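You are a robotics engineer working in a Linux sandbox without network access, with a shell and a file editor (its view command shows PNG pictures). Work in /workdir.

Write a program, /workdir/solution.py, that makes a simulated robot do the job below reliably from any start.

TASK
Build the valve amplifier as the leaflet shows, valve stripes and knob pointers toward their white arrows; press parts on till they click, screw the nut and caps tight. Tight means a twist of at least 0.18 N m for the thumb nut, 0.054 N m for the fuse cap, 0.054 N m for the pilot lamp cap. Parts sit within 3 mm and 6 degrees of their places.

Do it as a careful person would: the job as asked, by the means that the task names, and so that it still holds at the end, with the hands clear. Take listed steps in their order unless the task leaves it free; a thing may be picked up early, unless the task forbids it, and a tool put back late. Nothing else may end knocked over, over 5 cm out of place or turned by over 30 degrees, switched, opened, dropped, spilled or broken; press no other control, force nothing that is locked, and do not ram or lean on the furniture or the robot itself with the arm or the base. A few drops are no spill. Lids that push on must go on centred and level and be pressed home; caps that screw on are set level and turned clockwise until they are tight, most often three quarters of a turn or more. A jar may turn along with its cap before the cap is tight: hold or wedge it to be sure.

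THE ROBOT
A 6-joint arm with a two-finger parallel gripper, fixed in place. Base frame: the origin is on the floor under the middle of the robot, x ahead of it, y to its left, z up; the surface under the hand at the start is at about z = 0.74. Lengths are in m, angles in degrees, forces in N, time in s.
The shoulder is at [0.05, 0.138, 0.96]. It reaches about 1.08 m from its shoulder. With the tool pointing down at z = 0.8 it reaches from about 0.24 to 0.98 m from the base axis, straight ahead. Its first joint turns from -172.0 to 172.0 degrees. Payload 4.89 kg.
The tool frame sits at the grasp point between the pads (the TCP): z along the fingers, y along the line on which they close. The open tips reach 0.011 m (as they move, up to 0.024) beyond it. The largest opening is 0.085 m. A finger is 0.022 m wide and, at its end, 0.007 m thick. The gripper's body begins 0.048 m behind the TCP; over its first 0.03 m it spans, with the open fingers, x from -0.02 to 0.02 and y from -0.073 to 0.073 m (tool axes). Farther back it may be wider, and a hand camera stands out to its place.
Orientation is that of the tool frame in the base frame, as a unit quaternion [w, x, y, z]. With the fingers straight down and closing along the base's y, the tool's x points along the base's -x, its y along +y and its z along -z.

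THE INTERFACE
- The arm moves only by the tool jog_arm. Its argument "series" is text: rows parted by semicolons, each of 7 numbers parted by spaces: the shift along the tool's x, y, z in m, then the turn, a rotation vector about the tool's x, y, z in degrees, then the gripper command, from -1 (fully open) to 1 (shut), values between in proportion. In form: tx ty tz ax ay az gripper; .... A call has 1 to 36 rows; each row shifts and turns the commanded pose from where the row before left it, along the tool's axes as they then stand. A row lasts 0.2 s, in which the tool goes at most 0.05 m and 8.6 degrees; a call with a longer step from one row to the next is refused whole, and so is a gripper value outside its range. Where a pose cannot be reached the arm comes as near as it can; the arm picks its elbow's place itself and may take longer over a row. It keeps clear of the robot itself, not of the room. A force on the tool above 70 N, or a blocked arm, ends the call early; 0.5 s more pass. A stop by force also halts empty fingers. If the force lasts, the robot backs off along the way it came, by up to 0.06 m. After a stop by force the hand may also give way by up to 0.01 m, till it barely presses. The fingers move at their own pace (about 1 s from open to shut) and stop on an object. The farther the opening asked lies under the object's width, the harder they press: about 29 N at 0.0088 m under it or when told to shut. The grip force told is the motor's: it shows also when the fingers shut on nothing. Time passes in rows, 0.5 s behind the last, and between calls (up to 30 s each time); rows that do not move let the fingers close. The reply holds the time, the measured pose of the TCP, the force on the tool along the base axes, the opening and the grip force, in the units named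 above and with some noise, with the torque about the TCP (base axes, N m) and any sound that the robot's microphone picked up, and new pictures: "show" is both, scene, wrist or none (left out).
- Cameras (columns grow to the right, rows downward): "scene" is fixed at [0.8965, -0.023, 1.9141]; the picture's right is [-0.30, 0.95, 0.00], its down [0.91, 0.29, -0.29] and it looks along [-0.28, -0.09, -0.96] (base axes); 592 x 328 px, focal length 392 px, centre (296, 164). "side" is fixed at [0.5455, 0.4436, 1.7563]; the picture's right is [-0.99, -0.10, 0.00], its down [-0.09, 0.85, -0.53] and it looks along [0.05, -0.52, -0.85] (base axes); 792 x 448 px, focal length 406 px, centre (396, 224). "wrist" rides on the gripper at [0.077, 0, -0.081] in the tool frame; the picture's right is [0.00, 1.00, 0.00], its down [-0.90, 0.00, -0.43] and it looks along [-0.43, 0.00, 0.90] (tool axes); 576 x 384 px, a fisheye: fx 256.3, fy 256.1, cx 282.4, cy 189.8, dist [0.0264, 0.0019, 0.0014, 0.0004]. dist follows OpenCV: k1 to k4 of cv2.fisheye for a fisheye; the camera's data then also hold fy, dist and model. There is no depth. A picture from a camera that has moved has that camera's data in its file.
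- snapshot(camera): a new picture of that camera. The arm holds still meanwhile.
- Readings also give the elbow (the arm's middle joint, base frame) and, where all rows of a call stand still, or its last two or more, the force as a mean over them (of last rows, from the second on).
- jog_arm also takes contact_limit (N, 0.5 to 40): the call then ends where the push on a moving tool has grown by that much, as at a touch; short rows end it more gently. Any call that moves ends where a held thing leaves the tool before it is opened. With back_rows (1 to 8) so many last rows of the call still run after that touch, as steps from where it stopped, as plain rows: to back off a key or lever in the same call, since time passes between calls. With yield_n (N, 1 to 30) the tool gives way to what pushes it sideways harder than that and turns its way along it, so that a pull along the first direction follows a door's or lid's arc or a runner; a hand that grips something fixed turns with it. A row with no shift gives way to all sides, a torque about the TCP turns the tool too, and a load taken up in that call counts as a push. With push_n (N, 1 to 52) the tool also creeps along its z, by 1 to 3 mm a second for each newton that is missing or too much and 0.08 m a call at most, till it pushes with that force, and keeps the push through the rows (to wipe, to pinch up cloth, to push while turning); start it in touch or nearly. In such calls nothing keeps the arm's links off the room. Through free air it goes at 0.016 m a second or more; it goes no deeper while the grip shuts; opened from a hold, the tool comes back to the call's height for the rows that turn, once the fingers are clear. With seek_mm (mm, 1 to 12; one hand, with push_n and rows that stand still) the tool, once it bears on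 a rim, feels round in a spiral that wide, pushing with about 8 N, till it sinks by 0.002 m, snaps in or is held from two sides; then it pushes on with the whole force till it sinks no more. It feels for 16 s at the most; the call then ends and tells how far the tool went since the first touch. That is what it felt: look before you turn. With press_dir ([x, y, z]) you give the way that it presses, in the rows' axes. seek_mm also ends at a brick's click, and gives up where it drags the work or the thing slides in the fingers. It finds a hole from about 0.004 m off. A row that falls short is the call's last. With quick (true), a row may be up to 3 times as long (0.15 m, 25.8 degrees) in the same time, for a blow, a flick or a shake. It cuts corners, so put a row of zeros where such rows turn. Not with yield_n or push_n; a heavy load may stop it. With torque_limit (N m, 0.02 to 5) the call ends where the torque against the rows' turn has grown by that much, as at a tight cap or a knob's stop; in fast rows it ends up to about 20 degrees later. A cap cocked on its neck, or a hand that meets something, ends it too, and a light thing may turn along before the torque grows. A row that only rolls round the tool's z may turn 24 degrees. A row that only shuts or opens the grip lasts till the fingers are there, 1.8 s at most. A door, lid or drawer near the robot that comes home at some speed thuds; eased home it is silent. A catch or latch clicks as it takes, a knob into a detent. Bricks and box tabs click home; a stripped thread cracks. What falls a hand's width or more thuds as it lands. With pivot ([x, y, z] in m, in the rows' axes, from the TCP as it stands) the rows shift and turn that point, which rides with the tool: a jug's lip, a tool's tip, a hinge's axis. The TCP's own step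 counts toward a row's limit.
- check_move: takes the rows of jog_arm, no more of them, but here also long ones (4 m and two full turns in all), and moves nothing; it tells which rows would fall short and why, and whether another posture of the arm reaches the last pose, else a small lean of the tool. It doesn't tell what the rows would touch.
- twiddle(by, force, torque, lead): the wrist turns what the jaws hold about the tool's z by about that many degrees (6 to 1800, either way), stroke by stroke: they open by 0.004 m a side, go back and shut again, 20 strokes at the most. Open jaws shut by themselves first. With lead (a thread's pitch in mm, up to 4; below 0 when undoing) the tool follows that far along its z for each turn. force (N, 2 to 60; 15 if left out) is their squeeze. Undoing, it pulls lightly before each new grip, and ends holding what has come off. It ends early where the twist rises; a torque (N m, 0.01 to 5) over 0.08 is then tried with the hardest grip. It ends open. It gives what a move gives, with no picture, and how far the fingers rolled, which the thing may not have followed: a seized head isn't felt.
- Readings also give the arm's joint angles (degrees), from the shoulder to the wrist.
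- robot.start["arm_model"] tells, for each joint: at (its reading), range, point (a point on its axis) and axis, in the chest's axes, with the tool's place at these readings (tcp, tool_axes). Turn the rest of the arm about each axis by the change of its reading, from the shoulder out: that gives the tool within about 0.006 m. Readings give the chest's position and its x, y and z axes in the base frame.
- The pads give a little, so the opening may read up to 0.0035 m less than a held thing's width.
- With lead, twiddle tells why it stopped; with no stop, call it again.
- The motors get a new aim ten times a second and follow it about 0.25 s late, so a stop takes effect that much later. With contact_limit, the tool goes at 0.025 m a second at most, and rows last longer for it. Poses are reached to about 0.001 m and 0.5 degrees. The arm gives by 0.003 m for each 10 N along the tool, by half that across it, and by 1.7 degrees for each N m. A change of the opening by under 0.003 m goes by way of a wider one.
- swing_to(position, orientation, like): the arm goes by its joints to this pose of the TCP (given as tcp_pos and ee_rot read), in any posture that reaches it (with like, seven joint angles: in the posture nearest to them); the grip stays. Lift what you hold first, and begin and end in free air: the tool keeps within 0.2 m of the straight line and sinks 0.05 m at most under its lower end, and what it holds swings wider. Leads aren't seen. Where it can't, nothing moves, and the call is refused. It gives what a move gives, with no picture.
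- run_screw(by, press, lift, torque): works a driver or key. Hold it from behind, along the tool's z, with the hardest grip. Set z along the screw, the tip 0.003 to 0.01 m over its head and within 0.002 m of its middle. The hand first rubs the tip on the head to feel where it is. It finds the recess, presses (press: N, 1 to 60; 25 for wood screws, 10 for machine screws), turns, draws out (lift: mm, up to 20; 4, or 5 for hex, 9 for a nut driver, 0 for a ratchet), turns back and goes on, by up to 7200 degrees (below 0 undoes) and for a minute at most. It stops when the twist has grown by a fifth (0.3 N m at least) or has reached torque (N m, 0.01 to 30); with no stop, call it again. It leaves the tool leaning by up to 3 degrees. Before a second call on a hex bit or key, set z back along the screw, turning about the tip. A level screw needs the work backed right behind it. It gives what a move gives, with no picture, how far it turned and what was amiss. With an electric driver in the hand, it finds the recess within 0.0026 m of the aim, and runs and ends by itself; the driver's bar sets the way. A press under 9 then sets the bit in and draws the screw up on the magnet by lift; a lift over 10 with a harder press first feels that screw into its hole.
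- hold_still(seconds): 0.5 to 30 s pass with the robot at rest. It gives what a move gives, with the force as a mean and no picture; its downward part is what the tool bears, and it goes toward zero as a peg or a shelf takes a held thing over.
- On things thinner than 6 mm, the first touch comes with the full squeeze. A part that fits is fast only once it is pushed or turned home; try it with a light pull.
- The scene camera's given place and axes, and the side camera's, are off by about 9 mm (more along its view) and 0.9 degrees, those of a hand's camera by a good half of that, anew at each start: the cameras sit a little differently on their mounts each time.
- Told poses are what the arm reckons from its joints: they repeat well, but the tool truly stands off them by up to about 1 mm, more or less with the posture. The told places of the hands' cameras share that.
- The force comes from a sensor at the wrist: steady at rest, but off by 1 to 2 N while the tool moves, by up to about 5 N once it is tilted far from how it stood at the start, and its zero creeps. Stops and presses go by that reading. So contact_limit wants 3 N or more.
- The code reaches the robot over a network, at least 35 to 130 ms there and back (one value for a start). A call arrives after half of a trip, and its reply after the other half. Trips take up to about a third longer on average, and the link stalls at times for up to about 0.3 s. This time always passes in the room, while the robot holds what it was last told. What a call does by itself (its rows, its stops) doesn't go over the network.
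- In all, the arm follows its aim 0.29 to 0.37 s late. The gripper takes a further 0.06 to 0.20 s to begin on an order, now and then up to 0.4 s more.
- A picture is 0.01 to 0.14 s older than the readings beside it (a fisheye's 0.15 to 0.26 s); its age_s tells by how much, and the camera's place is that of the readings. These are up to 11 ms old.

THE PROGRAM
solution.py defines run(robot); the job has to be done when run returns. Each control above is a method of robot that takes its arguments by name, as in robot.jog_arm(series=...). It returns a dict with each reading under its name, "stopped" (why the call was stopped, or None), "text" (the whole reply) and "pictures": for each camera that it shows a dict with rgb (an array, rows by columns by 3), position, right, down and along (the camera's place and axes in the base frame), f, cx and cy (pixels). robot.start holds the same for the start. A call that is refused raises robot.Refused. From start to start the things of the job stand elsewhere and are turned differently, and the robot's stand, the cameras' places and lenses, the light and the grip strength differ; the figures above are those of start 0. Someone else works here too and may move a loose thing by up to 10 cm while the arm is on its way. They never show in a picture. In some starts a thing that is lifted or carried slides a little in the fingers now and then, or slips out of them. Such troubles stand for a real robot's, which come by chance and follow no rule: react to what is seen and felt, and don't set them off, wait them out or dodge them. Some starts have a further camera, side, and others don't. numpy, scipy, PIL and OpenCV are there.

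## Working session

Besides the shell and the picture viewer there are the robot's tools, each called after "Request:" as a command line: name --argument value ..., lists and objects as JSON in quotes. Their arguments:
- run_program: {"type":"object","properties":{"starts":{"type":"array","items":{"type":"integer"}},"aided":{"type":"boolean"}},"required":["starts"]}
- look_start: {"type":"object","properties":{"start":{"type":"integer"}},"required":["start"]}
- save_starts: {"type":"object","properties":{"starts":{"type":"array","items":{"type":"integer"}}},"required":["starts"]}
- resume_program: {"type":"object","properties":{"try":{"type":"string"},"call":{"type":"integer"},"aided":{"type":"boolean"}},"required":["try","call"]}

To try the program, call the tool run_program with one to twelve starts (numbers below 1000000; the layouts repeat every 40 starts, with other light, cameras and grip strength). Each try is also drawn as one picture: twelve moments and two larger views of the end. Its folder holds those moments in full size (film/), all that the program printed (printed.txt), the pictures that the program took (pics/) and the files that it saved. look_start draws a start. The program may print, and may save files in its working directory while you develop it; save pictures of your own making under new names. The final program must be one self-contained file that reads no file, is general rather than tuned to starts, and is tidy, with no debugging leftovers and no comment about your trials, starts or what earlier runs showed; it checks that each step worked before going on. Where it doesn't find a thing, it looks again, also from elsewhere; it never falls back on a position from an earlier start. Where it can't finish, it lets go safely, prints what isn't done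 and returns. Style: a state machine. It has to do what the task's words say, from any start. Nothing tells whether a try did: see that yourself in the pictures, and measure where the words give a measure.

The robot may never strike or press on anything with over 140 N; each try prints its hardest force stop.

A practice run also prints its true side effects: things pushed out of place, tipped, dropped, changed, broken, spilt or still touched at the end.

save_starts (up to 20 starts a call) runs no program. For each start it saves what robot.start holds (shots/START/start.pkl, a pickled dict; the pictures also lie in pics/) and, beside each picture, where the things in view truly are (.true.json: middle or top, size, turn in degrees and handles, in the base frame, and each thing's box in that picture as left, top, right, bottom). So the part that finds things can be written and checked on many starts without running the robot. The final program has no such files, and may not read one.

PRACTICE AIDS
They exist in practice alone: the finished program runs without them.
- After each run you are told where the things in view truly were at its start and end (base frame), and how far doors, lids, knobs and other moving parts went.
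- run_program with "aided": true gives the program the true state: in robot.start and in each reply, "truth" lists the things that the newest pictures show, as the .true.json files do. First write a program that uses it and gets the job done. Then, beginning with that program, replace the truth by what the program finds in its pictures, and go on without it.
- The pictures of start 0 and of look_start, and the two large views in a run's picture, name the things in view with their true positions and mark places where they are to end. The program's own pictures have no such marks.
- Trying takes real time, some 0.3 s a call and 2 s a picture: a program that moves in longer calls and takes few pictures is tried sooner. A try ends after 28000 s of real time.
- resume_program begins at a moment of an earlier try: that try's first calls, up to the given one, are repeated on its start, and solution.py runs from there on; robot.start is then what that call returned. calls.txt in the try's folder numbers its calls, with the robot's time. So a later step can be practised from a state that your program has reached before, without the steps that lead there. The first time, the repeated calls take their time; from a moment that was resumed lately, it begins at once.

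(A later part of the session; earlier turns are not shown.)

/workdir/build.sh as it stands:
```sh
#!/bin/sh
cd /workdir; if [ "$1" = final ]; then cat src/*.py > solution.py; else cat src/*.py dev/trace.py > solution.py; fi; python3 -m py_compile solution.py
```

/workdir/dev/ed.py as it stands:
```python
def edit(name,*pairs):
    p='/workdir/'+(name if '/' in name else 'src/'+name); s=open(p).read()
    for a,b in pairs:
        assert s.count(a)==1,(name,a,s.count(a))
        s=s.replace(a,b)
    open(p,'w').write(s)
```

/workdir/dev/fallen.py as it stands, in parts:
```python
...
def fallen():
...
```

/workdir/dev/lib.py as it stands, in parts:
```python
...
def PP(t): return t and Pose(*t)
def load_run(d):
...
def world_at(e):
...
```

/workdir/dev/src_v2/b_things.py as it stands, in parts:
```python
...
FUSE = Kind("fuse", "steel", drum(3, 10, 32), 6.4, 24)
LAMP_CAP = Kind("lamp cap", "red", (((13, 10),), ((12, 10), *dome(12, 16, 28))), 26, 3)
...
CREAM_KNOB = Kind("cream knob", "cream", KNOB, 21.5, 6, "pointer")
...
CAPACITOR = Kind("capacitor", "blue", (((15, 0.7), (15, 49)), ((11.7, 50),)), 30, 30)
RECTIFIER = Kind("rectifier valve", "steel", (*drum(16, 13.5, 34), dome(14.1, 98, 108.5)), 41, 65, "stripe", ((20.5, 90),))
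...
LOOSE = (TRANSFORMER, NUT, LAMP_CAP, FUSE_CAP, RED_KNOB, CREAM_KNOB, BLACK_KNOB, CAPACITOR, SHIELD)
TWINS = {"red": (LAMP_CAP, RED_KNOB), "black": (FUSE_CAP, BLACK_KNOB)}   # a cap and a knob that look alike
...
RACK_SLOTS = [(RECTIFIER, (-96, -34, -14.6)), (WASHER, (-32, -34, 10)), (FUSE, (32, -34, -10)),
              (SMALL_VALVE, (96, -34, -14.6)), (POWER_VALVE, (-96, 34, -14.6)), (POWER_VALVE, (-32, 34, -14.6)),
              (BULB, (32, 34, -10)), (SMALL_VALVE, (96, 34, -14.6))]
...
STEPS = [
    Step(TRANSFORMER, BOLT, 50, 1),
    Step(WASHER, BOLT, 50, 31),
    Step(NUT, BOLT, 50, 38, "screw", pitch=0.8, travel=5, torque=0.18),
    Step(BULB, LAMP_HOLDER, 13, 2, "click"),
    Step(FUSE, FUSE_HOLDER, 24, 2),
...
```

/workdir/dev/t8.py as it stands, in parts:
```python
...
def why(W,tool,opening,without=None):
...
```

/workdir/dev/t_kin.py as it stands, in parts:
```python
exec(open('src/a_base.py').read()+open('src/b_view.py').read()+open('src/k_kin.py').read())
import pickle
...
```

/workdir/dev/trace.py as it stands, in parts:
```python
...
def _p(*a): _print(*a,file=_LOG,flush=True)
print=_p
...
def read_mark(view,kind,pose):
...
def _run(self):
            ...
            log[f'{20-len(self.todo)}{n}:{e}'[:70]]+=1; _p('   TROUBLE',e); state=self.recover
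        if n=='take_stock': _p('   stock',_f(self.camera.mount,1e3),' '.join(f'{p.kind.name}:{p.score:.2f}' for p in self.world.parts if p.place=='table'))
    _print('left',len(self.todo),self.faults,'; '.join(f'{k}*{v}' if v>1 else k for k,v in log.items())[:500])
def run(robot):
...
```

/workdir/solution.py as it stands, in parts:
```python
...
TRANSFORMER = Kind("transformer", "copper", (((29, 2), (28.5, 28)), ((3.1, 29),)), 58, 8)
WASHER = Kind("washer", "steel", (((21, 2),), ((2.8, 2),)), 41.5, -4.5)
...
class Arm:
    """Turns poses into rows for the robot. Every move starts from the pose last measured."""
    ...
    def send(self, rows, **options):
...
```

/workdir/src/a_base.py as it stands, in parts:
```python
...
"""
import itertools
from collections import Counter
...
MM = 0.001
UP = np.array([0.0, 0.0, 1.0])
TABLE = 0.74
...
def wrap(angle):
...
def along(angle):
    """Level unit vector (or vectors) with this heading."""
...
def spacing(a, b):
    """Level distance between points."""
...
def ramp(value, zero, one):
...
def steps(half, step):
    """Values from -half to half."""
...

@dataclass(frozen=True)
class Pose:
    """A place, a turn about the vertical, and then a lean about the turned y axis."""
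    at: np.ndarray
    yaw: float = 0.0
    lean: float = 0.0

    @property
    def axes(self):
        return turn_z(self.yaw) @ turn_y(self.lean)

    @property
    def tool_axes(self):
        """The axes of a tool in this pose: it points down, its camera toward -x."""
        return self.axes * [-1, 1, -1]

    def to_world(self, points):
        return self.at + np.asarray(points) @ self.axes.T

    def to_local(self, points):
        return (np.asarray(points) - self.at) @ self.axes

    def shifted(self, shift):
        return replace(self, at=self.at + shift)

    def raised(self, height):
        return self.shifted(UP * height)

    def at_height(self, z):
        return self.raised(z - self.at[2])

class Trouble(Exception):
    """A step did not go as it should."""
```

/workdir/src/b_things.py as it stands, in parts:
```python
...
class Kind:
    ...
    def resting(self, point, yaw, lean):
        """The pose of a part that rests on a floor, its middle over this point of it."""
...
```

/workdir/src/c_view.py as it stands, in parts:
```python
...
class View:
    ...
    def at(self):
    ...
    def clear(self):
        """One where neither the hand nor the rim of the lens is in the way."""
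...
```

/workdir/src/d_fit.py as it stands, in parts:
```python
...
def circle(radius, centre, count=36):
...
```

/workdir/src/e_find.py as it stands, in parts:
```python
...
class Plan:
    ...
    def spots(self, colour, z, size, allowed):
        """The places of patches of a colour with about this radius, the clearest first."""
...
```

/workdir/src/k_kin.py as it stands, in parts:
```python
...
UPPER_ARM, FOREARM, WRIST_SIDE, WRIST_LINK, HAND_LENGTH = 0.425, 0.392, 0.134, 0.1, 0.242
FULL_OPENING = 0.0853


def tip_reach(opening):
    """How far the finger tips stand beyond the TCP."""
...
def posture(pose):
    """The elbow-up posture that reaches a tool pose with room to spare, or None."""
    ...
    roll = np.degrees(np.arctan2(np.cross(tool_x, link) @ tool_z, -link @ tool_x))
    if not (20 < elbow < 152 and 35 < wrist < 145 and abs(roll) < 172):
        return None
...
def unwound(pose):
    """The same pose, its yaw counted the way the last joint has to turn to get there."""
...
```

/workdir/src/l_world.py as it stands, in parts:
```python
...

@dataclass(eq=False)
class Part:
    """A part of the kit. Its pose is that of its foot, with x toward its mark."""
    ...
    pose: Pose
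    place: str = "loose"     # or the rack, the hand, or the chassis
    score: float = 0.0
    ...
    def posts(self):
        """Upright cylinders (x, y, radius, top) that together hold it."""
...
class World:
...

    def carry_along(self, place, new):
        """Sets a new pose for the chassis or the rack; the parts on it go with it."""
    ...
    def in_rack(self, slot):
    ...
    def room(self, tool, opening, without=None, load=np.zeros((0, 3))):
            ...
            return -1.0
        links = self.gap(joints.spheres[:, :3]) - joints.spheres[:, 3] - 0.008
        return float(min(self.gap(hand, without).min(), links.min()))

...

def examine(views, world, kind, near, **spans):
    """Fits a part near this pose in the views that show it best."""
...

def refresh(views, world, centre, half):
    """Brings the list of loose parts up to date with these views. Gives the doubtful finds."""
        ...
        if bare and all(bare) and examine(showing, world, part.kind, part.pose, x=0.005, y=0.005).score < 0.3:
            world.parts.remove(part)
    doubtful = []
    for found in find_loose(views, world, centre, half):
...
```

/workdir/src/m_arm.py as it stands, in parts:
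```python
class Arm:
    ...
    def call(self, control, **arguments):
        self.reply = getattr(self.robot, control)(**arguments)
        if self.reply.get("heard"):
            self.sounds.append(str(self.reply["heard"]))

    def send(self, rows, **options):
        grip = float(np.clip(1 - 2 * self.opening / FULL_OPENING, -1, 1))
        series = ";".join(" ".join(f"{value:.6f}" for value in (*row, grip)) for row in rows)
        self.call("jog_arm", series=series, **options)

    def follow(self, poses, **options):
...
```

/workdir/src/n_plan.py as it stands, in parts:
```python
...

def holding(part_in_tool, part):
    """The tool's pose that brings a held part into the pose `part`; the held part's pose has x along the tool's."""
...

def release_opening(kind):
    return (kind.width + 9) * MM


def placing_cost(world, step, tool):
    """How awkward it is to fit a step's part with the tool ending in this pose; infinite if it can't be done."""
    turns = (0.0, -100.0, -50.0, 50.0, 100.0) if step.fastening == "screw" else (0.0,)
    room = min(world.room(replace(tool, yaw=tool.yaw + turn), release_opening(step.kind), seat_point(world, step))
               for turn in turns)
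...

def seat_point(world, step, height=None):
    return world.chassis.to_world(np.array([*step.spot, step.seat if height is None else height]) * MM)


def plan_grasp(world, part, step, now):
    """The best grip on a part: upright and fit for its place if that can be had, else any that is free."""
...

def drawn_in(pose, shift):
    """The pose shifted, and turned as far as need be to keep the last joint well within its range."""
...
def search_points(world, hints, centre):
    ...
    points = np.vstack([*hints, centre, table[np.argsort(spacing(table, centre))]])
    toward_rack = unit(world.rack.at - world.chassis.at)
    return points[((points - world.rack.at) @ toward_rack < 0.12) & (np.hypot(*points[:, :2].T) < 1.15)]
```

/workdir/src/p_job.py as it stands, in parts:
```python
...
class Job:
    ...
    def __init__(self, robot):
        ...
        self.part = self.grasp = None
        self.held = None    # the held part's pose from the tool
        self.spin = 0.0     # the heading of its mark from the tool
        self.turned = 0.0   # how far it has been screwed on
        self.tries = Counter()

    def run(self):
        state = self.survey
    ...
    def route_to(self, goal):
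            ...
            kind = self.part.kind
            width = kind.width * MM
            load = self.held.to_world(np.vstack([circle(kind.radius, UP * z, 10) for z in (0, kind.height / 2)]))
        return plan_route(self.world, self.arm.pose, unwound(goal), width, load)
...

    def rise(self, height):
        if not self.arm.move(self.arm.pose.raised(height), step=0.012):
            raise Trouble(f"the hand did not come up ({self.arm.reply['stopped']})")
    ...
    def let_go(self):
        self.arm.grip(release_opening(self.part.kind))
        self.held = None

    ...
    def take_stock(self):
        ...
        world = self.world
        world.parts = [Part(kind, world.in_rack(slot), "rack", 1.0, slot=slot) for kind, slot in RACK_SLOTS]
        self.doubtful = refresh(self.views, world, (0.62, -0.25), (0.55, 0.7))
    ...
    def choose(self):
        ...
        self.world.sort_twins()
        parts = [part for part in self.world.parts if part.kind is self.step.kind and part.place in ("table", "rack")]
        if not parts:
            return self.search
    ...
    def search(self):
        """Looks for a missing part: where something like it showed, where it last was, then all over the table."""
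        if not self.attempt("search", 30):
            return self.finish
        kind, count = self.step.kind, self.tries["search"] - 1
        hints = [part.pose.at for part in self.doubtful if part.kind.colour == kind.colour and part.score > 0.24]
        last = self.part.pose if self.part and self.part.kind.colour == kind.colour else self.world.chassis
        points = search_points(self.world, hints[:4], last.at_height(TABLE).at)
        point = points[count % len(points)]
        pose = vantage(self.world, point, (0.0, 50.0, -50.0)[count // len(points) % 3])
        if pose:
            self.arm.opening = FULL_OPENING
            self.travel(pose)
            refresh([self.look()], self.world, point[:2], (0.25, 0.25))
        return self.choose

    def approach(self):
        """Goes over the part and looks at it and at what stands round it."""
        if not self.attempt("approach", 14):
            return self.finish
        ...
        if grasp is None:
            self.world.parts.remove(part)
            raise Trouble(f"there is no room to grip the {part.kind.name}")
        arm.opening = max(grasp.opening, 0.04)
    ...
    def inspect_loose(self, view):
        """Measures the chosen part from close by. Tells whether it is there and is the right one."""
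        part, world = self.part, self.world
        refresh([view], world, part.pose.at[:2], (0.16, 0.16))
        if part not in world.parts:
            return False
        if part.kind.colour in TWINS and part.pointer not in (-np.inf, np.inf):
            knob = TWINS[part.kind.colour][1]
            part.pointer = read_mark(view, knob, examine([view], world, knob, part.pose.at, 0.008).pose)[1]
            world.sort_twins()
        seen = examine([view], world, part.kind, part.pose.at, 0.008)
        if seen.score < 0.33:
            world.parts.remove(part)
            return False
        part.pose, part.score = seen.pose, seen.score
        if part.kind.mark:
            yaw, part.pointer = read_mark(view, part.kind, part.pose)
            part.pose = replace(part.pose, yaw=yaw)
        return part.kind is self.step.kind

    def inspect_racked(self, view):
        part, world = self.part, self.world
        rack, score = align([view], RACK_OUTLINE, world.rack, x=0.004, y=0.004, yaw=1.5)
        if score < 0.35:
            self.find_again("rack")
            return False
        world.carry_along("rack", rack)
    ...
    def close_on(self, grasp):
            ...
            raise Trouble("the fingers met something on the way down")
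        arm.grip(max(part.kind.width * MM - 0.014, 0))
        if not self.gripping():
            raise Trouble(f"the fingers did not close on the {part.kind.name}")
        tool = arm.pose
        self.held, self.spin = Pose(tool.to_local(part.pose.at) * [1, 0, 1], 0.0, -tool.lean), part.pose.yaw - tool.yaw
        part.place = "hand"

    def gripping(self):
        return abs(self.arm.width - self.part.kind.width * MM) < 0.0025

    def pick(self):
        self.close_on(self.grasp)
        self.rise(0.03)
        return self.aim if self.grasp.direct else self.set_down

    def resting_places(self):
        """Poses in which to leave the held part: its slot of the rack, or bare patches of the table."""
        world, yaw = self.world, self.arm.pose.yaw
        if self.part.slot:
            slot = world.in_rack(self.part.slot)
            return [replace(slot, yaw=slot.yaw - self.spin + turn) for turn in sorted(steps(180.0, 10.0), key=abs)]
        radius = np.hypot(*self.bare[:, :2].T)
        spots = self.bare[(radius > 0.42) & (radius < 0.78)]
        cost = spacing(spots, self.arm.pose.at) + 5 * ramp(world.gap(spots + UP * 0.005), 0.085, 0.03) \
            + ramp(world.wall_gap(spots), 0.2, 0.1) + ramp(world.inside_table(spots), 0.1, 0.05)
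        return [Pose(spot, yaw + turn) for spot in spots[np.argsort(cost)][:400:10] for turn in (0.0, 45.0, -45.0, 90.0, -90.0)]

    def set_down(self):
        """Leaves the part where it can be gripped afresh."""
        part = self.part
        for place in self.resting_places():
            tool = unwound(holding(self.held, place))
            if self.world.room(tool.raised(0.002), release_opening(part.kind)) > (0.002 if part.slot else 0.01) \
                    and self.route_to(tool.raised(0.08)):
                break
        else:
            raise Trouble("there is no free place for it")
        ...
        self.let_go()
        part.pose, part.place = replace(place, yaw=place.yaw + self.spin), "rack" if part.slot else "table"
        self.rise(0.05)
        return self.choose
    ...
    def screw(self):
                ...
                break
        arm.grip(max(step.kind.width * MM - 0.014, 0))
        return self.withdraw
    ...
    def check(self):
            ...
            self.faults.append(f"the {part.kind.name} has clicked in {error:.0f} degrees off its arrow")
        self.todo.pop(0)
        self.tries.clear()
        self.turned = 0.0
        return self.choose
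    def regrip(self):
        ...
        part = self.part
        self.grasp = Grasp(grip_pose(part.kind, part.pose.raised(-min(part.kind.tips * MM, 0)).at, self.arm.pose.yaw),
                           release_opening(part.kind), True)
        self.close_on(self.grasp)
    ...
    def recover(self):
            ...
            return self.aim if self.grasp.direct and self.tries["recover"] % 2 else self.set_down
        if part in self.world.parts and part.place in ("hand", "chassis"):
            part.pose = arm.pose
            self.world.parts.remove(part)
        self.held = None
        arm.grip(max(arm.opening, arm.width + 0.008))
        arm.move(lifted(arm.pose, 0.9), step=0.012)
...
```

View /workdir/v/a.png

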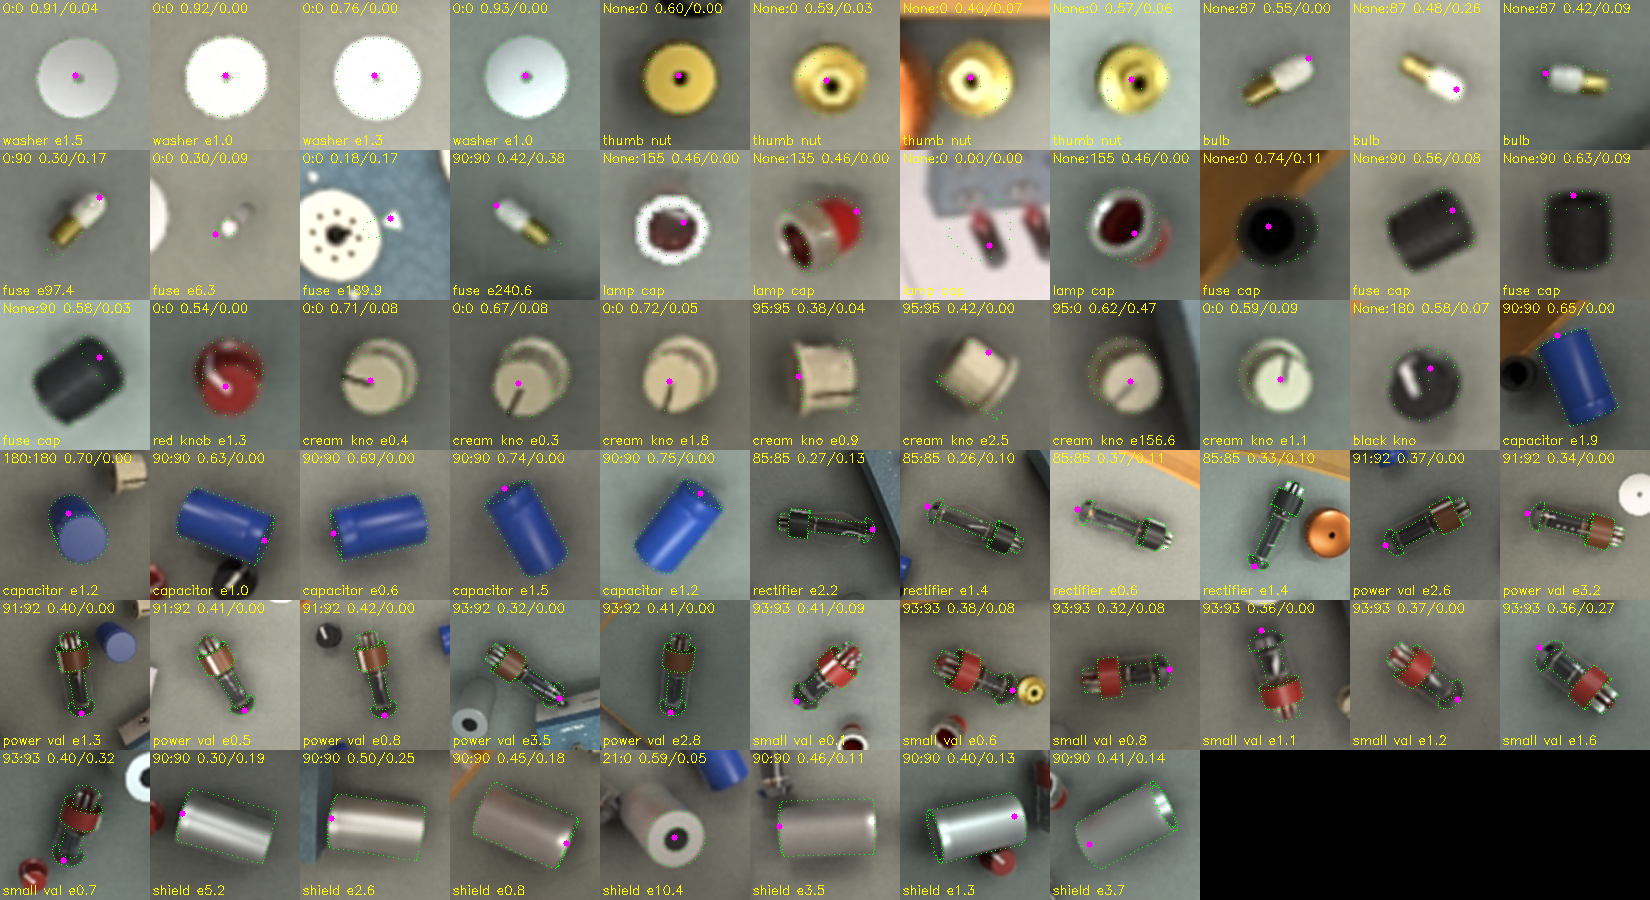

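```bash
cd /workdir && python3 - <<'E'
exec(open('/workdir/dev/ed.py').read())
s=open('/workdir/src/n_plan.py').read()
a=s.index('@dataclass(frozen=True)\nclass Grasp'); b=s.index('def holding')
s=s[:a]+'''@dataclass(frozen=True)
class Grasp:
    pose: Pose
    opening: float
    direct: bool = True    # the part can go to its place in this grip
    tilt: float = 0.0      # the part's lean, as seen along the tool's y
    righted: float = 0.0   # the lean in which it can be set down again


def off_floor(tool, opening, floor):
    """The tool's pose, raised if need be so that the finger tips are no lower than the floor."""
    corners = tool.to_world([(x * MM, 0, -tip_reach(opening)) for x in (-11, 11)])
    return tool.raised(max(floor - corners[:, 2].min(), 0))


def grip_pose(kind, foot, yaw, lean=0.0):
    """The tool's pose for gripping an upright part."""
    slant = np.sin(np.radians(lean))
    tips = max(kind.tips, min(kind.tips, 5) + 11 * abs(slant))
    ends = Pose(foot + UP * tips * MM - along(yaw) * 6 * MM * slant, yaw, lean)
    return replace(ends, at=ends.to_world(UP * tip_reach(kind.width * MM)))


def fallen_grip_pose(part, yaw, lean):
    """The same for a part that has fallen over."""
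    pads = Pose(part.point(0.34 if part.pose.lean > 140 else 0.66), yaw, lean)
    return replace(pads, at=pads.to_world(UP * (tip_reach(part.kind.width * MM) - 0.008)))


'''+s[b:]
a=s.index('def plan_grasp'); b=s.index('def drawn_in')
s=s[:a]+'''def free_grip(world, part, pose, now):
    """The grip in about this pose, with the opening that there is room for, and how awkward it is; or None."""
    kind = part.kind
    width = 2 * kind.radius if part.pose.lean else kind.width * MM
    floor = world.floor(part.point(0.5)) if part.pose.lean or part.place == "rack" else part.pose.at[2]
    pose = off_floor(pose, width, floor - MM)
    joints = posture(pose)
    for play in (0.008, 0.004) if joints and posture(above(pose, part)) else ():
        opening = width + 2 * play
        room = world.room(off_floor(pose, opening, floor + 0.003), opening, part.pose.at)
        if room > 0.0015 and world.room(above(pose, part), opening) > 0.0015:
            pose = unwound(pose)
            cost = 4 * ramp(room, 0.012, 0.002) + (play < 0.008) + abs(pose.yaw - now.yaw) / 150
            return Grasp(pose, opening, False), cost + ramp(abs(joints.roll), 140, 170) + 2 * ramp(joints.elbow, 28, 15)
    return None


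def standing_grips(world, part, step, now, leans):
    """Grips on an upright part, with their costs. Only an upright hand can take it straight to its place."""
    kind = part.kind
    for lean, yaw in itertools.product(leans, now.yaw + steps(177.5, 2.5 if max(leans) > 30 else 5.0)):
        if free := free_grip(world, part, grip_pose(kind, part.pose.at, yaw, lean), now):
            grasp, cost = free
            placing = np.inf if lean else 0.0
            if kind.mark and not lean and (part.contrast is not None or part.place == "rack"):
                turned = yaw + world.chassis.yaw + step.facing - part.pose.yaw
                placing = placing_cost(world, step, grip_pose(kind, seat_point(world, step), turned))
            if kind.mark == "stripe":
                cost += 12 * ramp(abs(wrap(yaw + 180 - part.pose.yaw)), 15, 75)
            yield replace(grasp, direct=placing < np.inf), cost + min(placing, 20) + abs(lean) / 10 + (lean < 0)


def fallen_grips(world, part, now, leans, righting):
    """Grips across a fallen part; with `righting`, only those in which the wrist can stand it up or lay it down."""
    tilt, lying = part.pose.lean, part.kind.tilts[0]
    for lean, yaw, side in itertools.product(leans, part.pose.yaw + steps(180.0 * (tilt == 180), 15.0), (1, -1)):
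        left = max(tilt - lean - 50, 0) if righting else tilt
        if righting and left > 35:
            if tilt < 160 or left > lying:
                continue
            left = lying
        if free := free_grip(world, part, fallen_grip_pose(part, yaw + 90 * (1 - side), side * lean), now):
            yield replace(free[0], tilt=side * tilt, righted=side * left), free[1] + abs(lean) / 10


def plan_grasp(world, part, step, now):
    """The best grip on a part: one that takes it toward its place if that can be had, else any that is free."""
    if part.pose.lean:
        choices = fallen_grips(world, part, now, (45, 52, 60), True), fallen_grips(world, part, now, steps(45, 15), False)
    else:
        choices = (standing_grips(world, part, step, now, leans)
                   for leans in ((0,), (12, -12, 22, -22), (32, -32, 38, -38), (43, -43, 46, -46, 50, 55)))
    best = (min(grips, key=lambda grip: grip[1], default=None) for grips in choices)
    return next((grip[0] for grip in best if grip), None)


def above(grip, part):
    """Where the hand waits over a part, its tips clear of all that may stand round it."""
    return grip.at_height(max(part.posts[:, 3].max() + 0.012, TABLE + 0.078) + 0.024)


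'''+s[b:]
a=s.index('    toward_rack =')
s=s[:a]+'''    return points[world.in_work_area(points)]
'''
open('/workdir/src/n_plan.py','w').write(s)
edit('k_kin.py',('20 < elbow','15 < elbow'))
edit('l_world.py',('''        links = self.gap(joints.spheres[:, :3]) - joints.spheres[:, 3] - 0.008
''','''        centres, radii = joints.spheres[:, :3], joints.spheres[:, 3]
        links = np.minimum(self.gap(centres), centres[:, 2] - TABLE) - radii - 0.008
'''),('# or the rack, the hand, or the chassis','# or in the rack, in the hand, lost, or on the chassis'))
edit('m_arm.py',('''        self.reply = getattr(self.robot, control)(**arguments)
        if self.reply.get("heard"):
            self.sounds.append(str(self.reply["heard"]))
''','''        try:
            self.reply = getattr(self.robot, control)(**arguments)
        except self.robot.Refused as refusal:
            raise Trouble(f"the robot refused a call ({refusal})") from refusal
        if self.reply.get("heard"):
            self.sounds.append(str(self.reply["heard"]))
        if "left the tool" in (self.reply["stopped"] or ""):
            raise Trouble("the part has slipped out of the fingers")
'''))
edit('p_job.py',
('''        self.spin = 0.0     # the heading''','''        self.width = 0.0    # what the fingers measured when they shut on it
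        self.spin = 0.0     # the heading'''),
('''        self.tries = Counter()

''','''        self.fallen = set()  # the kinds of which one may have fallen over
        self.tries = Counter()

'''),
('''            width = kind.width * MM
            load = self.held.to_world(np.vstack([circle(kind.radius, UP * z, 10) for z in (0, kind.height / 2)]))''',
'''            width = self.width
            load = self.held.to_world(np.vstack([circle(kind.radius, UP * z, 10) for z in np.linspace(0, kind.height, 3)]))'''),
('''    def rise(self, height):
        if not self.arm.move(self.arm.pose.raised(height), step=0.012):''','''    def rise(self, height, **options):
        if not self.arm.move(self.arm.pose.raised(height), step=0.012, **options):'''),
('''        self.arm.grip(release_opening(self.part.kind))
        self.held = None''','''        self.held = None
        self.arm.grip(self.width + RELEASE)'''),
('"rack", 1.0, slot=slot)','"rack", 1.0)'),
('''part.place in ("table", "rack")]
        if not parts:''','''part.place in ("loose", "rack")]
        if not parts or self.part and self.part.place == "lost" and self.tries["search"] < 6:'''),
('''        kind, count = self.step.kind, self.tries["search"] - 1
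        hints = [part.pose.at for part in self.doubtful if part.kind.colour == kind.colour and part.score > 0.24]
        last = self.part.pose if self.part and self.part.kind.colour == kind.colour else self.world.chassis
        points = search_points(self.world, hints[:4], last.at_height(TABLE).at)
        point = points[count % len(points)]
        pose = vantage(self.world, point, (0.0, 50.0, -50.0)[count // len(points) % 3])
        if pose:
            self.arm.opening = FULL_OPENING
            self.travel(pose)
            refresh([self.look()], self.world, point[:2], (0.25, 0.25))
        return self.choose
''','''        kind, count, world = self.step.kind, self.tries["search"] - 1, self.world
        hints = [part.pose.at for part in self.doubtful if part.kind.colour == kind.colour and part.score > 0.24]
        last = self.part.pose if self.part and self.part.kind.colour == kind.colour else world.chassis
        points = search_points(world, [last.at] if kind in self.fallen else hints[:4], last.at_height(TABLE).at)
        if count >= len(points):
            self.fallen.add(kind)
        point = points[count % len(points)]
        pose = vantage(world, point, (0.0, 70.0, -70.0)[count % 3])
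        if pose is None:
            return self.search
        self.arm.opening = FULL_OPENING
        self.travel(pose)
        if kind not in self.fallen:
            refresh([self.look()], world, point[:2], (0.25, 0.25))
        elif found := find_lost(self.look(), world, self.step, point):
            self.part = found
            world.parts.append(found)
        return self.choose
'''),
('if not self.attempt("search", 30):','if not self.attempt("search", 40):'),
('if not self.attempt("approach", 14):','if not self.attempt("approach", 24):'),
('''        part, world = self.part, self.world
        refresh([view], world, part.pose.at[:2], (0.16, 0.16))
        if part not in world.parts:
            return False
        if part.kind.colour in TWINS and part.pointer not in (-np.inf, np.inf):
            knob = TWINS[part.kind.colour][1]
            part.pointer = read_mark(view, knob, examine([view], world, knob, part.pose.at, 0.008).pose)[1]
            world.sort_twins()
        seen = examine([view], world, part.kind, part.pose.at, 0.008)
        if seen.score < 0.33:
            world.parts.remove(part)
            return False
        part.pose, part.score = seen.pose, seen.score
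        if part.kind.mark:
            yaw, part.pointer = read_mark(view, part.kind, part.pose)
            part.pose = replace(part.pose, yaw=yaw)
        return part.kind is self.step.kind
''','''        part, world = self.part, self.world
        if part.kind in self.fallen or part.kind not in LOOSE:
            seen = find_near(view, world, part)
        else:
            refresh([view], world, part.pose.at[:2], (0.16, 0.16))
            for cap, knob in TWINS:
                if part.kind in (cap, knob):
                    pose = examine([view], world, knob, part.pose, x=0.008, y=0.008).pose
                    part.contrast = read_mark(view, knob, pose)[1]
            world.sort_twins()
            seen = examine([view], world, part.kind, Pose(part.pose.at), x=0.008, y=0.008)
            seen = seen if seen.score > 0.33 else None
        if seen is None or part not in world.parts:
            world.forget(part)
            return False
        facing, part.pose, part.score = part.pose.yaw, seen.pose, seen.score
        if part.kind.mark and not part.pose.lean:
            yaw, part.contrast = read_mark(view, part.kind, part.pose)
            part.pose = replace(part.pose, yaw=yaw if part.contrast > MARK_CONTRAST else facing + 110.0)
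            if part.contrast < MARK_CONTRAST and part.kind is self.step.kind:
                self.fallen.add(part.kind)
                return False
        return part.kind is self.step.kind
'''),
('''        arm.grip(max(part.kind.width * MM - 0.014, 0))
        if not self.gripping():
            raise Trouble(f"the fingers did not close on the {part.kind.name}")
        tool = arm.pose
        self.held, self.spin = Pose(tool.to_local(part.pose.at) * [1, 0, 1], 0.0, -tool.lean), part.pose.yaw - tool.yaw
        part.place = "hand"

    def gripping(self):
        return abs(self.arm.width - self.part.kind.width * MM) < 0.0025

    def pick(self):
        self.close_on(self.grasp)
        self.rise(0.03)
''','''        width = part.kind.width * MM
        arm.grip(width - SQUEEZE)
        least, most = (0.8 * width, 2 * part.kind.radius) if grasp.tilt else (width, width)
        if not least - 0.0025 < arm.width < most + 0.0025:
            if not self.attempt("miss", 1):
                self.lose()
            raise Trouble(f"the fingers did not close on the {part.kind.name}")
        tool = arm.pose
        self.held = Pose(tool.to_local(part.pose.at) * [1, 0, 1], 0.0, grasp.tilt - tool.lean)
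        self.width, self.spin, part.place = arm.width, part.pose.yaw - tool.yaw, "hand"

    def gripping(self):
        return abs(self.arm.width - self.width) < 0.0025

    def lose(self):
        """Gives the part up as fallen, somewhere near the hand."""
        self.world.forget(self.part)
        self.fallen.add(self.part.kind)
        self.held, self.part.pose, self.part.place = None, self.arm.pose, "lost"
        self.tries["search"] = 0

    def pick(self):
        self.close_on(self.grasp)
        self.rise(0.03, contact_limit=20)
'''),
('''        """Poses in which to leave the held part: its slot of the rack, or bare patches of the table."""
        world, yaw = self.world, self.arm.pose.yaw
        if self.part.slot:
            slot = world.in_rack(self.part.slot)
            return [replace(slot, yaw=slot.yaw - self.spin + turn) for turn in sorted(steps(180.0, 10.0), key=abs)]
''','''        """Poses in which to leave the held part on a bare patch of the table, the best first."""
        world, yaw = self.world, self.arm.pose.yaw
'''),
('''        return [Pose(spot, yaw + turn) for spot in spots[np.argsort(cost)][:400:10] for turn in (0.0, 45.0, -45.0, 90.0, -90.0)]
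''','''        return [self.part.kind.resting(spot, yaw + turn, self.grasp.righted)
                for spot in spots[np.argsort(cost)][:600:10] for turn in sorted(steps(180.0, 45.0), key=abs)]
'''),
('''    spots = self.bare[(radius > 0.42) & (radius < 0.78)]''','''    spots = self.bare[(radius > 0.42) & (radius < 0.78) & world.in_work_area(self.bare)]'''),
('''        """Leaves the part where it can be gripped afresh."""
        part = self.part
        for place in self.resting_places():
            tool = unwound(holding(self.held, place))
            if self.world.room(tool.raised(0.002), release_opening(part.kind)) > (0.002 if part.slot else 0.01) \\
                    and self.route_to(tool.raised(0.08)):
                break
''','''        """Leaves the part where it can be gripped afresh, and righted if it still lies."""
        part, world = self.part, self.world
        for place in self.resting_places():
            tool = off_floor(unwound(holding(self.held, place)), self.width, TABLE + 0.002)
            after = Part(part.kind, Pose(place.at, place.yaw + 180.0 * (place.lean < 0), abs(place.lean)))
            if after.pose.lean <= 35:
                after.pose = Pose(place.at, place.yaw + self.spin).at_height(TABLE)
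            if world.room(tool, self.width + RELEASE) > 0.01 and self.route_to(tool.raised(0.08)) \\
                    and (not after.pose.lean or any(righting_grips(world, after, tool))):
                break
'''),
('''        part.pose, part.place = replace(place, yaw=place.yaw + self.spin), "rack" if part.slot else "table"
''','''        part.pose, part.place = after.pose, "loose"
'''),
('arm.grip(max(step.kind.width * MM - 0.014, 0))','arm.grip(step.kind.width * MM - SQUEEZE)'),
('''self.arm.pose.yaw),
                           release_opening(part.kind), True)''','''self.arm.pose.yaw),
                           self.width + RELEASE)'''),
('''        if part in self.world.parts and part.place in ("hand", "chassis"):
            part.pose = arm.pose
            self.world.parts.remove(part)
        self.held = None
''','''        if part and part.place in ("hand", "chassis") and part.kind is self.step.kind and self.tries["approach"]:
            self.lose()
'''),
('''            self.world.parts.remove(part)
            raise Trouble(f"there is no room''','''            self.world.forget(part)
            raise Trouble(f"there is no room'''),
('''        self.todo.pop(0)
        self.tries.clear()
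        self.turned = 0.0''','''        self.todo.pop(0)
        self.tries.clear()
        self.part, self.turned = None, 0.0'''),
(''' and part.kind is self.step.kind and self.tries["approach"]:''',':'),
)
edit('n_plan.py',('''def release_opening(kind):
    return (kind.width + 9) * MM


''',''),('release_opening(step.kind)','step.kind.width * MM + RELEASE'),
('''def plan_grasp(''','''def righting_grips(world, part, now):
    return fallen_grips(world, part, now, (45, 52, 60), True)


def plan_grasp('''),('fallen_grips(world, part, now, (45, 52, 60), True), fallen','righting_grips(world, part, now), fallen'))
edit('k_kin.py',('FULL_OPENING = 0.0853\n','FULL_OPENING = 0.0853\nSQUEEZE, RELEASE = 0.014, 0.009   # how far the fingers are told to go under a part\'s width, and over it\n'))
edit('l_world.py',('''    def carry_along(self''','''    def forget(self, part):
        self.parts = [other for other in self.parts if other is not part]

    def carry_along(self'''),('            world.parts.remove(part)\n','            world.forget(part)\n'),
('''def refresh(''','''def find_lost(view, world, step, point):
    """A step's part that has fallen: round this point, on to its own fitting, or back into the rack."""
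    kind, half = step.kind, (step.entry - step.seat) / 2
    fitting = Pose(seat_point(world, step, step.seat + half), world.chassis.yaw + step.facing)
    fits = [examine([view], world, kind, fitting, x=0.002, y=0.002, z=(half + 1) * MM)]
    for slot in (world.in_rack(slot) for sort, slot in RACK_SLOTS if sort is kind):
        if all(spacing(slot.at, part.pose.at) > 0.01 for part in world.parts):
            fits.append(examine([view], world, kind, slot, x=0.002, y=0.002))
    fits = [fit for fit in fits if fit.score > 0.42] + find_fallen(view, world, kind, point, 0.22)
    return max((fit for fit in fits if fit.score > FAINT), key=lambda fit: fit.score, default=None)


def find_near(view, world, part):
    """The best fit of a part that may have rolled or toppled; where it was thought to be counts for more."""
    same = examine([view], world, part.kind, part.pose, x=0.008, y=0.008, yaw=15 if part.pose.lean % 180 else 0)
    others = copy.copy(world)
    others.forget(part)
    best = max(find_fallen(view, others, part.kind, part.point(0.5), 0.07), key=lambda fit: fit.score, default=same)
    best = best if best.score > 1.08 * same.score else same
    return best if best.score > FAINT else None


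def refresh('''),
('''@dataclass(eq=False)''','''FAINT = 0.22   # the least score at which a fallen part counts as seen


@dataclass(eq=False)'''))
s=open('/workdir/src/n_plan.py').read()
t='''def seat_point(world, step, height=None):
    return world.chassis.to_world(np.array([*step.spot, step.seat if height is None else height]) * MM)


'''
assert t in s; open('/workdir/src/n_plan.py','w').write(s.replace(t,''))
edit('l_world.py',('def examine(',t+'def examine('))
edit('a_base.py',('import itertools','import copy\nimport itertools'))
edit('dev/trace.py',("p.place=='table'","p.place=='loose'"))
E
./build.sh && cat > dev/t13.py <<'E'
exec(open('/workdir/dev/t8.py').read())
R=load_run('021_start10')
e=[e for e in R if e['step']==6][-1]; W=world_at(e); now=PP(e['tool'])
for part in W.loose:
    t=time.time(); st=next(s for s in STEPS if s.kind is part.kind); g=plan_grasp(W,part,st,now)
    print(part.kind.name,np.round(part.pose.at,2),g and (round(g.pose.yaw),g.pose.lean,g.opening,g.direct,why(W,g.pose,g.opening,part.pose.at)),round(time.time()-t,1), g and bool(plan_route(W,now,above(g.pose,part),0.04,np.zeros((0,3)))))
for k in (CAPACITOR,RECTIFIER,CREAM_KNOB,FUSE,LAMP_CAP):
  for L in k.tilts:
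    for yaw in (0,100,200):
      p=Part(k,k.resting(np.array([0.5,-0.42,TABLE]),yaw,L)); t=time.time(); g=plan_grasp(W,p,STEPS[0],now)
      print(k.name,L,yaw,g and (round(g.pose.yaw),float(g.pose.lean),g.tilt,g.righted),round(time.time()-t,1),end=' | ')
    print()
E
python3 dev/t13.py
```

```text
capacitor [ 0.79 -0.48  0.74] (-37, 0, 0.046, True, 'roll-5 el40 wr90 low32 hand 18.9 at[-11.  31. -22.] wall322 furn158 links 72 #30') 0.5 True
capacitor [ 0.68 -0.61  0.74] (-37, 0, 0.046, True, 'roll-16 el40 wr90 low32 hand 51.5 at[ 14. -54.  16.] wall103 furn322 links 69 #30') 0.5 True
shield [ 0.63 -0.49  0.74] (-37, 0, 0.0555, True, 'roll-14 el76 wr90 low43 hand 23.4 at[-11. -32. -20.] wall260 furn220 links 79 #29') 0.5 True
cream knob [ 0.69 -0.72  0.74] (-62, -22, 0.037500000000000006, False, 'roll6 el42 wr92 low6 hand 16.5 at[ 20. -66.  46.] wall20 furn363 links 41 #29') 0.5 True
red knob [ 0.82 -0.74  0.74] (-55, -43, 0.037500000000000006, False, 'roll3 el17 wr93 low6 hand 2.0 at[ 11. -27. -23.] wall6 furn322 links 14 #21') 0.8 True
cream knob [ 0.79 -0.41  0.74] (-67, 0, 0.037500000000000006, True, 'roll29 el52 wr90 low7 hand 15.2 at[-20.  66.  46.] wall330 furn129 links 46 #30') 0.5 True
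black knob [ 0.64 -0.39  0.74] (-37, 0, 0.037500000000000006, True, 'roll-8 el89 wr90 low7 hand 22.0 at[ 20. -66.  46.] wall316 furn166 links 46 #30') 0.5 True
shield [ 0.83 -0.34  0.74] (-37, 0, 0.0555, True, 'roll4 el51 wr90 low43 hand 33.6 at[ 11. -36. -20.] wall359 furn127 links 72 #30') 0.5 True
black knob [ 0.64 -0.52  0.74] (-82, 0, 0.037500000000000006, True, 'roll30 el70 wr90 low7 hand 7.5 at[-14. -19.  15.] wall256 furn226 links 46 #29') 0.5 True
capacitor 90 0 (0, 45.0, 90, 0) 0.0 | capacitor 90 100 (-80, -45.0, -90, 0) 0.0 | capacitor 90 200 (20, -45.0, -90, 0) 0.0 | 
capacitor 180 0 (-30, 45.0, 180, 90) 0.9 | capacitor 180 100 (-35, -45.0, -180, -90) 0.9 | capacitor 180 200 (-40, -45.0, -180, -90) 0.9 | 
rectifier valve 85 0 (0, 45.0, 85, 0) 0.0 | rectifier valve 85 100 (-80, -45.0, -85, 0) 0.0 | rectifier valve 85 200 (20, -45.0, -85, 0) 0.0 | 
cream knob 95 0 (0, 45.0, 95, 0) 0.0 | cream knob 95 100 (-80, -45.0, -95, 0) 0.0 | cream knob 95 200 (20, -45.0, -95, 0) 0.0 | 
cream knob 180 0 (-30, -45.0, -180, -95) 0.7 | cream knob 180 100 (-35, -45.0, -180, -95) 0.7 | cream knob 180 200 (-40, -45.0, -180, -95) 0.8 | 
fuse 90 0 (0, 45.0, 90, 0) 0.0 | fuse 90 100 (-80, -45.0, -90, 0) 0.0 | fuse 90 200 (20, -45.0, -90, 0) 0.0 | 
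lamp cap 95 0 (0, 45.0, 95, 0) 0.0 | lamp cap 95 100 (-80, -45.0, -95, 0) 0.0 | lamp cap 95 200 (20, -45.0, -95, 0) 0.0 | 
lamp cap 115 0 (0, 45.0, 115, 20) 0.0 | lamp cap 115 100 (-80, -45.0, -115, -20) 0.0 | lamp cap 115 200 (20, -45.0, -115, -20) 0.0 | 
lamp cap 135 0 (0, 0.0, 135, 135) 0.1 | lamp cap 135 100 (-80, 0.0, -135, -135) 0.1 | lamp cap 135 200 (-160, 52.0, 135, 33) 0.0 | 
lamp cap 155 0 (0, 0.0, 155, 155) 0.1 | lamp cap 155 100 (-80, 0.0, -155, -155) 0.1 | lamp cap 155 200 (20, 0.0, -155, -155) 0.1 | 
lamp cap 180 0 (-30, -45.0, -180, -95) 0.7 | lamp cap 180 100 (-35, -45.0, -180, -95) 0.7 | lamp cap 180 200 (-40, -45.0, -180, -95) 0.7 | 
```

```bash
cd /workdir && python3 - <<'E'
exec(open('/workdir/dev/ed.py').read())
edit('n_plan.py',('''        if righting and left > 35:
            if tilt < 160 or left > lying:
                continue
            left = lying
''','''        if righting and left > STEEP:
            if tilt < 180:
                continue
            left = lying
'''),('free[1] + abs(lean) / 10','free[1] + (abs(lean) + 2 * left) / 10'),
('''@dataclass(frozen=True)
class Grasp''','''STEEP = 50   # a squat part that is set down at a lesser lean comes upright


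@dataclass(frozen=True)
class Grasp'''))
edit('p_job.py',('after.pose.lean <= 35','after.pose.lean <= STEEP'))
E
cat > dev/xslip.py <<'E'

import os as _os
_rng=np.random.default_rng(int(_os.getcwd().split('start')[-1])+SEED); _D={'done':set(),'out':[]}
_follow=Arm.follow
def follow(self,poses,**k):
    j=_ST['job']; key=len(j.todo)
    if j.held and _ST['s']=='aim' and key not in _D['done'] and _sys._getframe(1).f_code.co_name=='travel':
        _D['done'].add(key)
        if _rng.random()<PROB:
            cut=int(min(len(poses),_rng.integers(1,len(poses)+3))); keep=self.opening
            _follow(self,poses[:cut]); self.opening=j.width+0.008
            rest=(poses[cut:]+[poses[-1]]*4)[:4]; _follow(self,[self.pose]+rest); self.opening=keep; self.send([[0]*6]*4,show='wrist')
            kname=j.part.kind.name.split()[-1]
            tr=[t for t in self.reply.get('truth',[]) if kname in t['name'].split()[-1] and not any(p is not j.part and spacing(p.point(.5),t['centre'])<0.012 for p in j.world.parts)]
            tr=min(tr,key=lambda t:spacing(t['centre'],self.pose.at)) if tr else None
            _D['cur']=f"{20-key}{j.part.kind.name[:4]}:"+(f"{tr['tilt']}z{(tr['centre'][2]-TABLE)*1e3:.0f}" if tr else '?'); _p('   DROPPED',_D['cur'],tr)
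            raise Trouble('test drop')
    return _follow(self,poses,**k)
Arm.follow=follow
def screw(self): return self.release
Job.screw=screw
def check(self):
    if self.step.fastening=='screw': self.tries['regrip']=9
    n=len(self.todo); s=_check(self)
    if len(self.todo)<n and _D.get('cur'): _D['out'].append(_D.pop('cur')+' ok')
    return s
_check=Job.check; Job.check=check
def search(self):
    if self.tries['search']>=8: return self.finish
    return _search(self)
_search=Job.search; Job.search=search
def finish(self):
    if self.todo:
        _D['out'].append(_D.pop('cur',f'{20-len(self.todo)}nodrop')+' FAIL'); _p('   GIVEUP')
        if self.held:
            try: self.set_down()
            except Trouble: self.let_go()
        self.arm.move(lifted(self.arm.pose,1.0),step=0.02)
        k=self.todo.pop(0).kind; self.tries.clear(); self.part=None
        if k is TRANSFORMER: del self.todo[:2]
        if k is WASHER: del self.todo[:1]
        return self.choose
    _print(', '.join(_D['out'])); return _finish(self)
_finish=Job.finish; Job.finish=finish
E
sed -i "s/for k,v in log.items())\[:500\])/for k,v in log.items())[:500] if 'PROB' not in globals() else '')/" dev/trace.py
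(cat src/*.py dev/trace.py; echo "SEED=0; PROB=0.7"; cat dev/xslip.py) > solution.py; python3 -m py_compile solution.py
```

```text
(no output)
```

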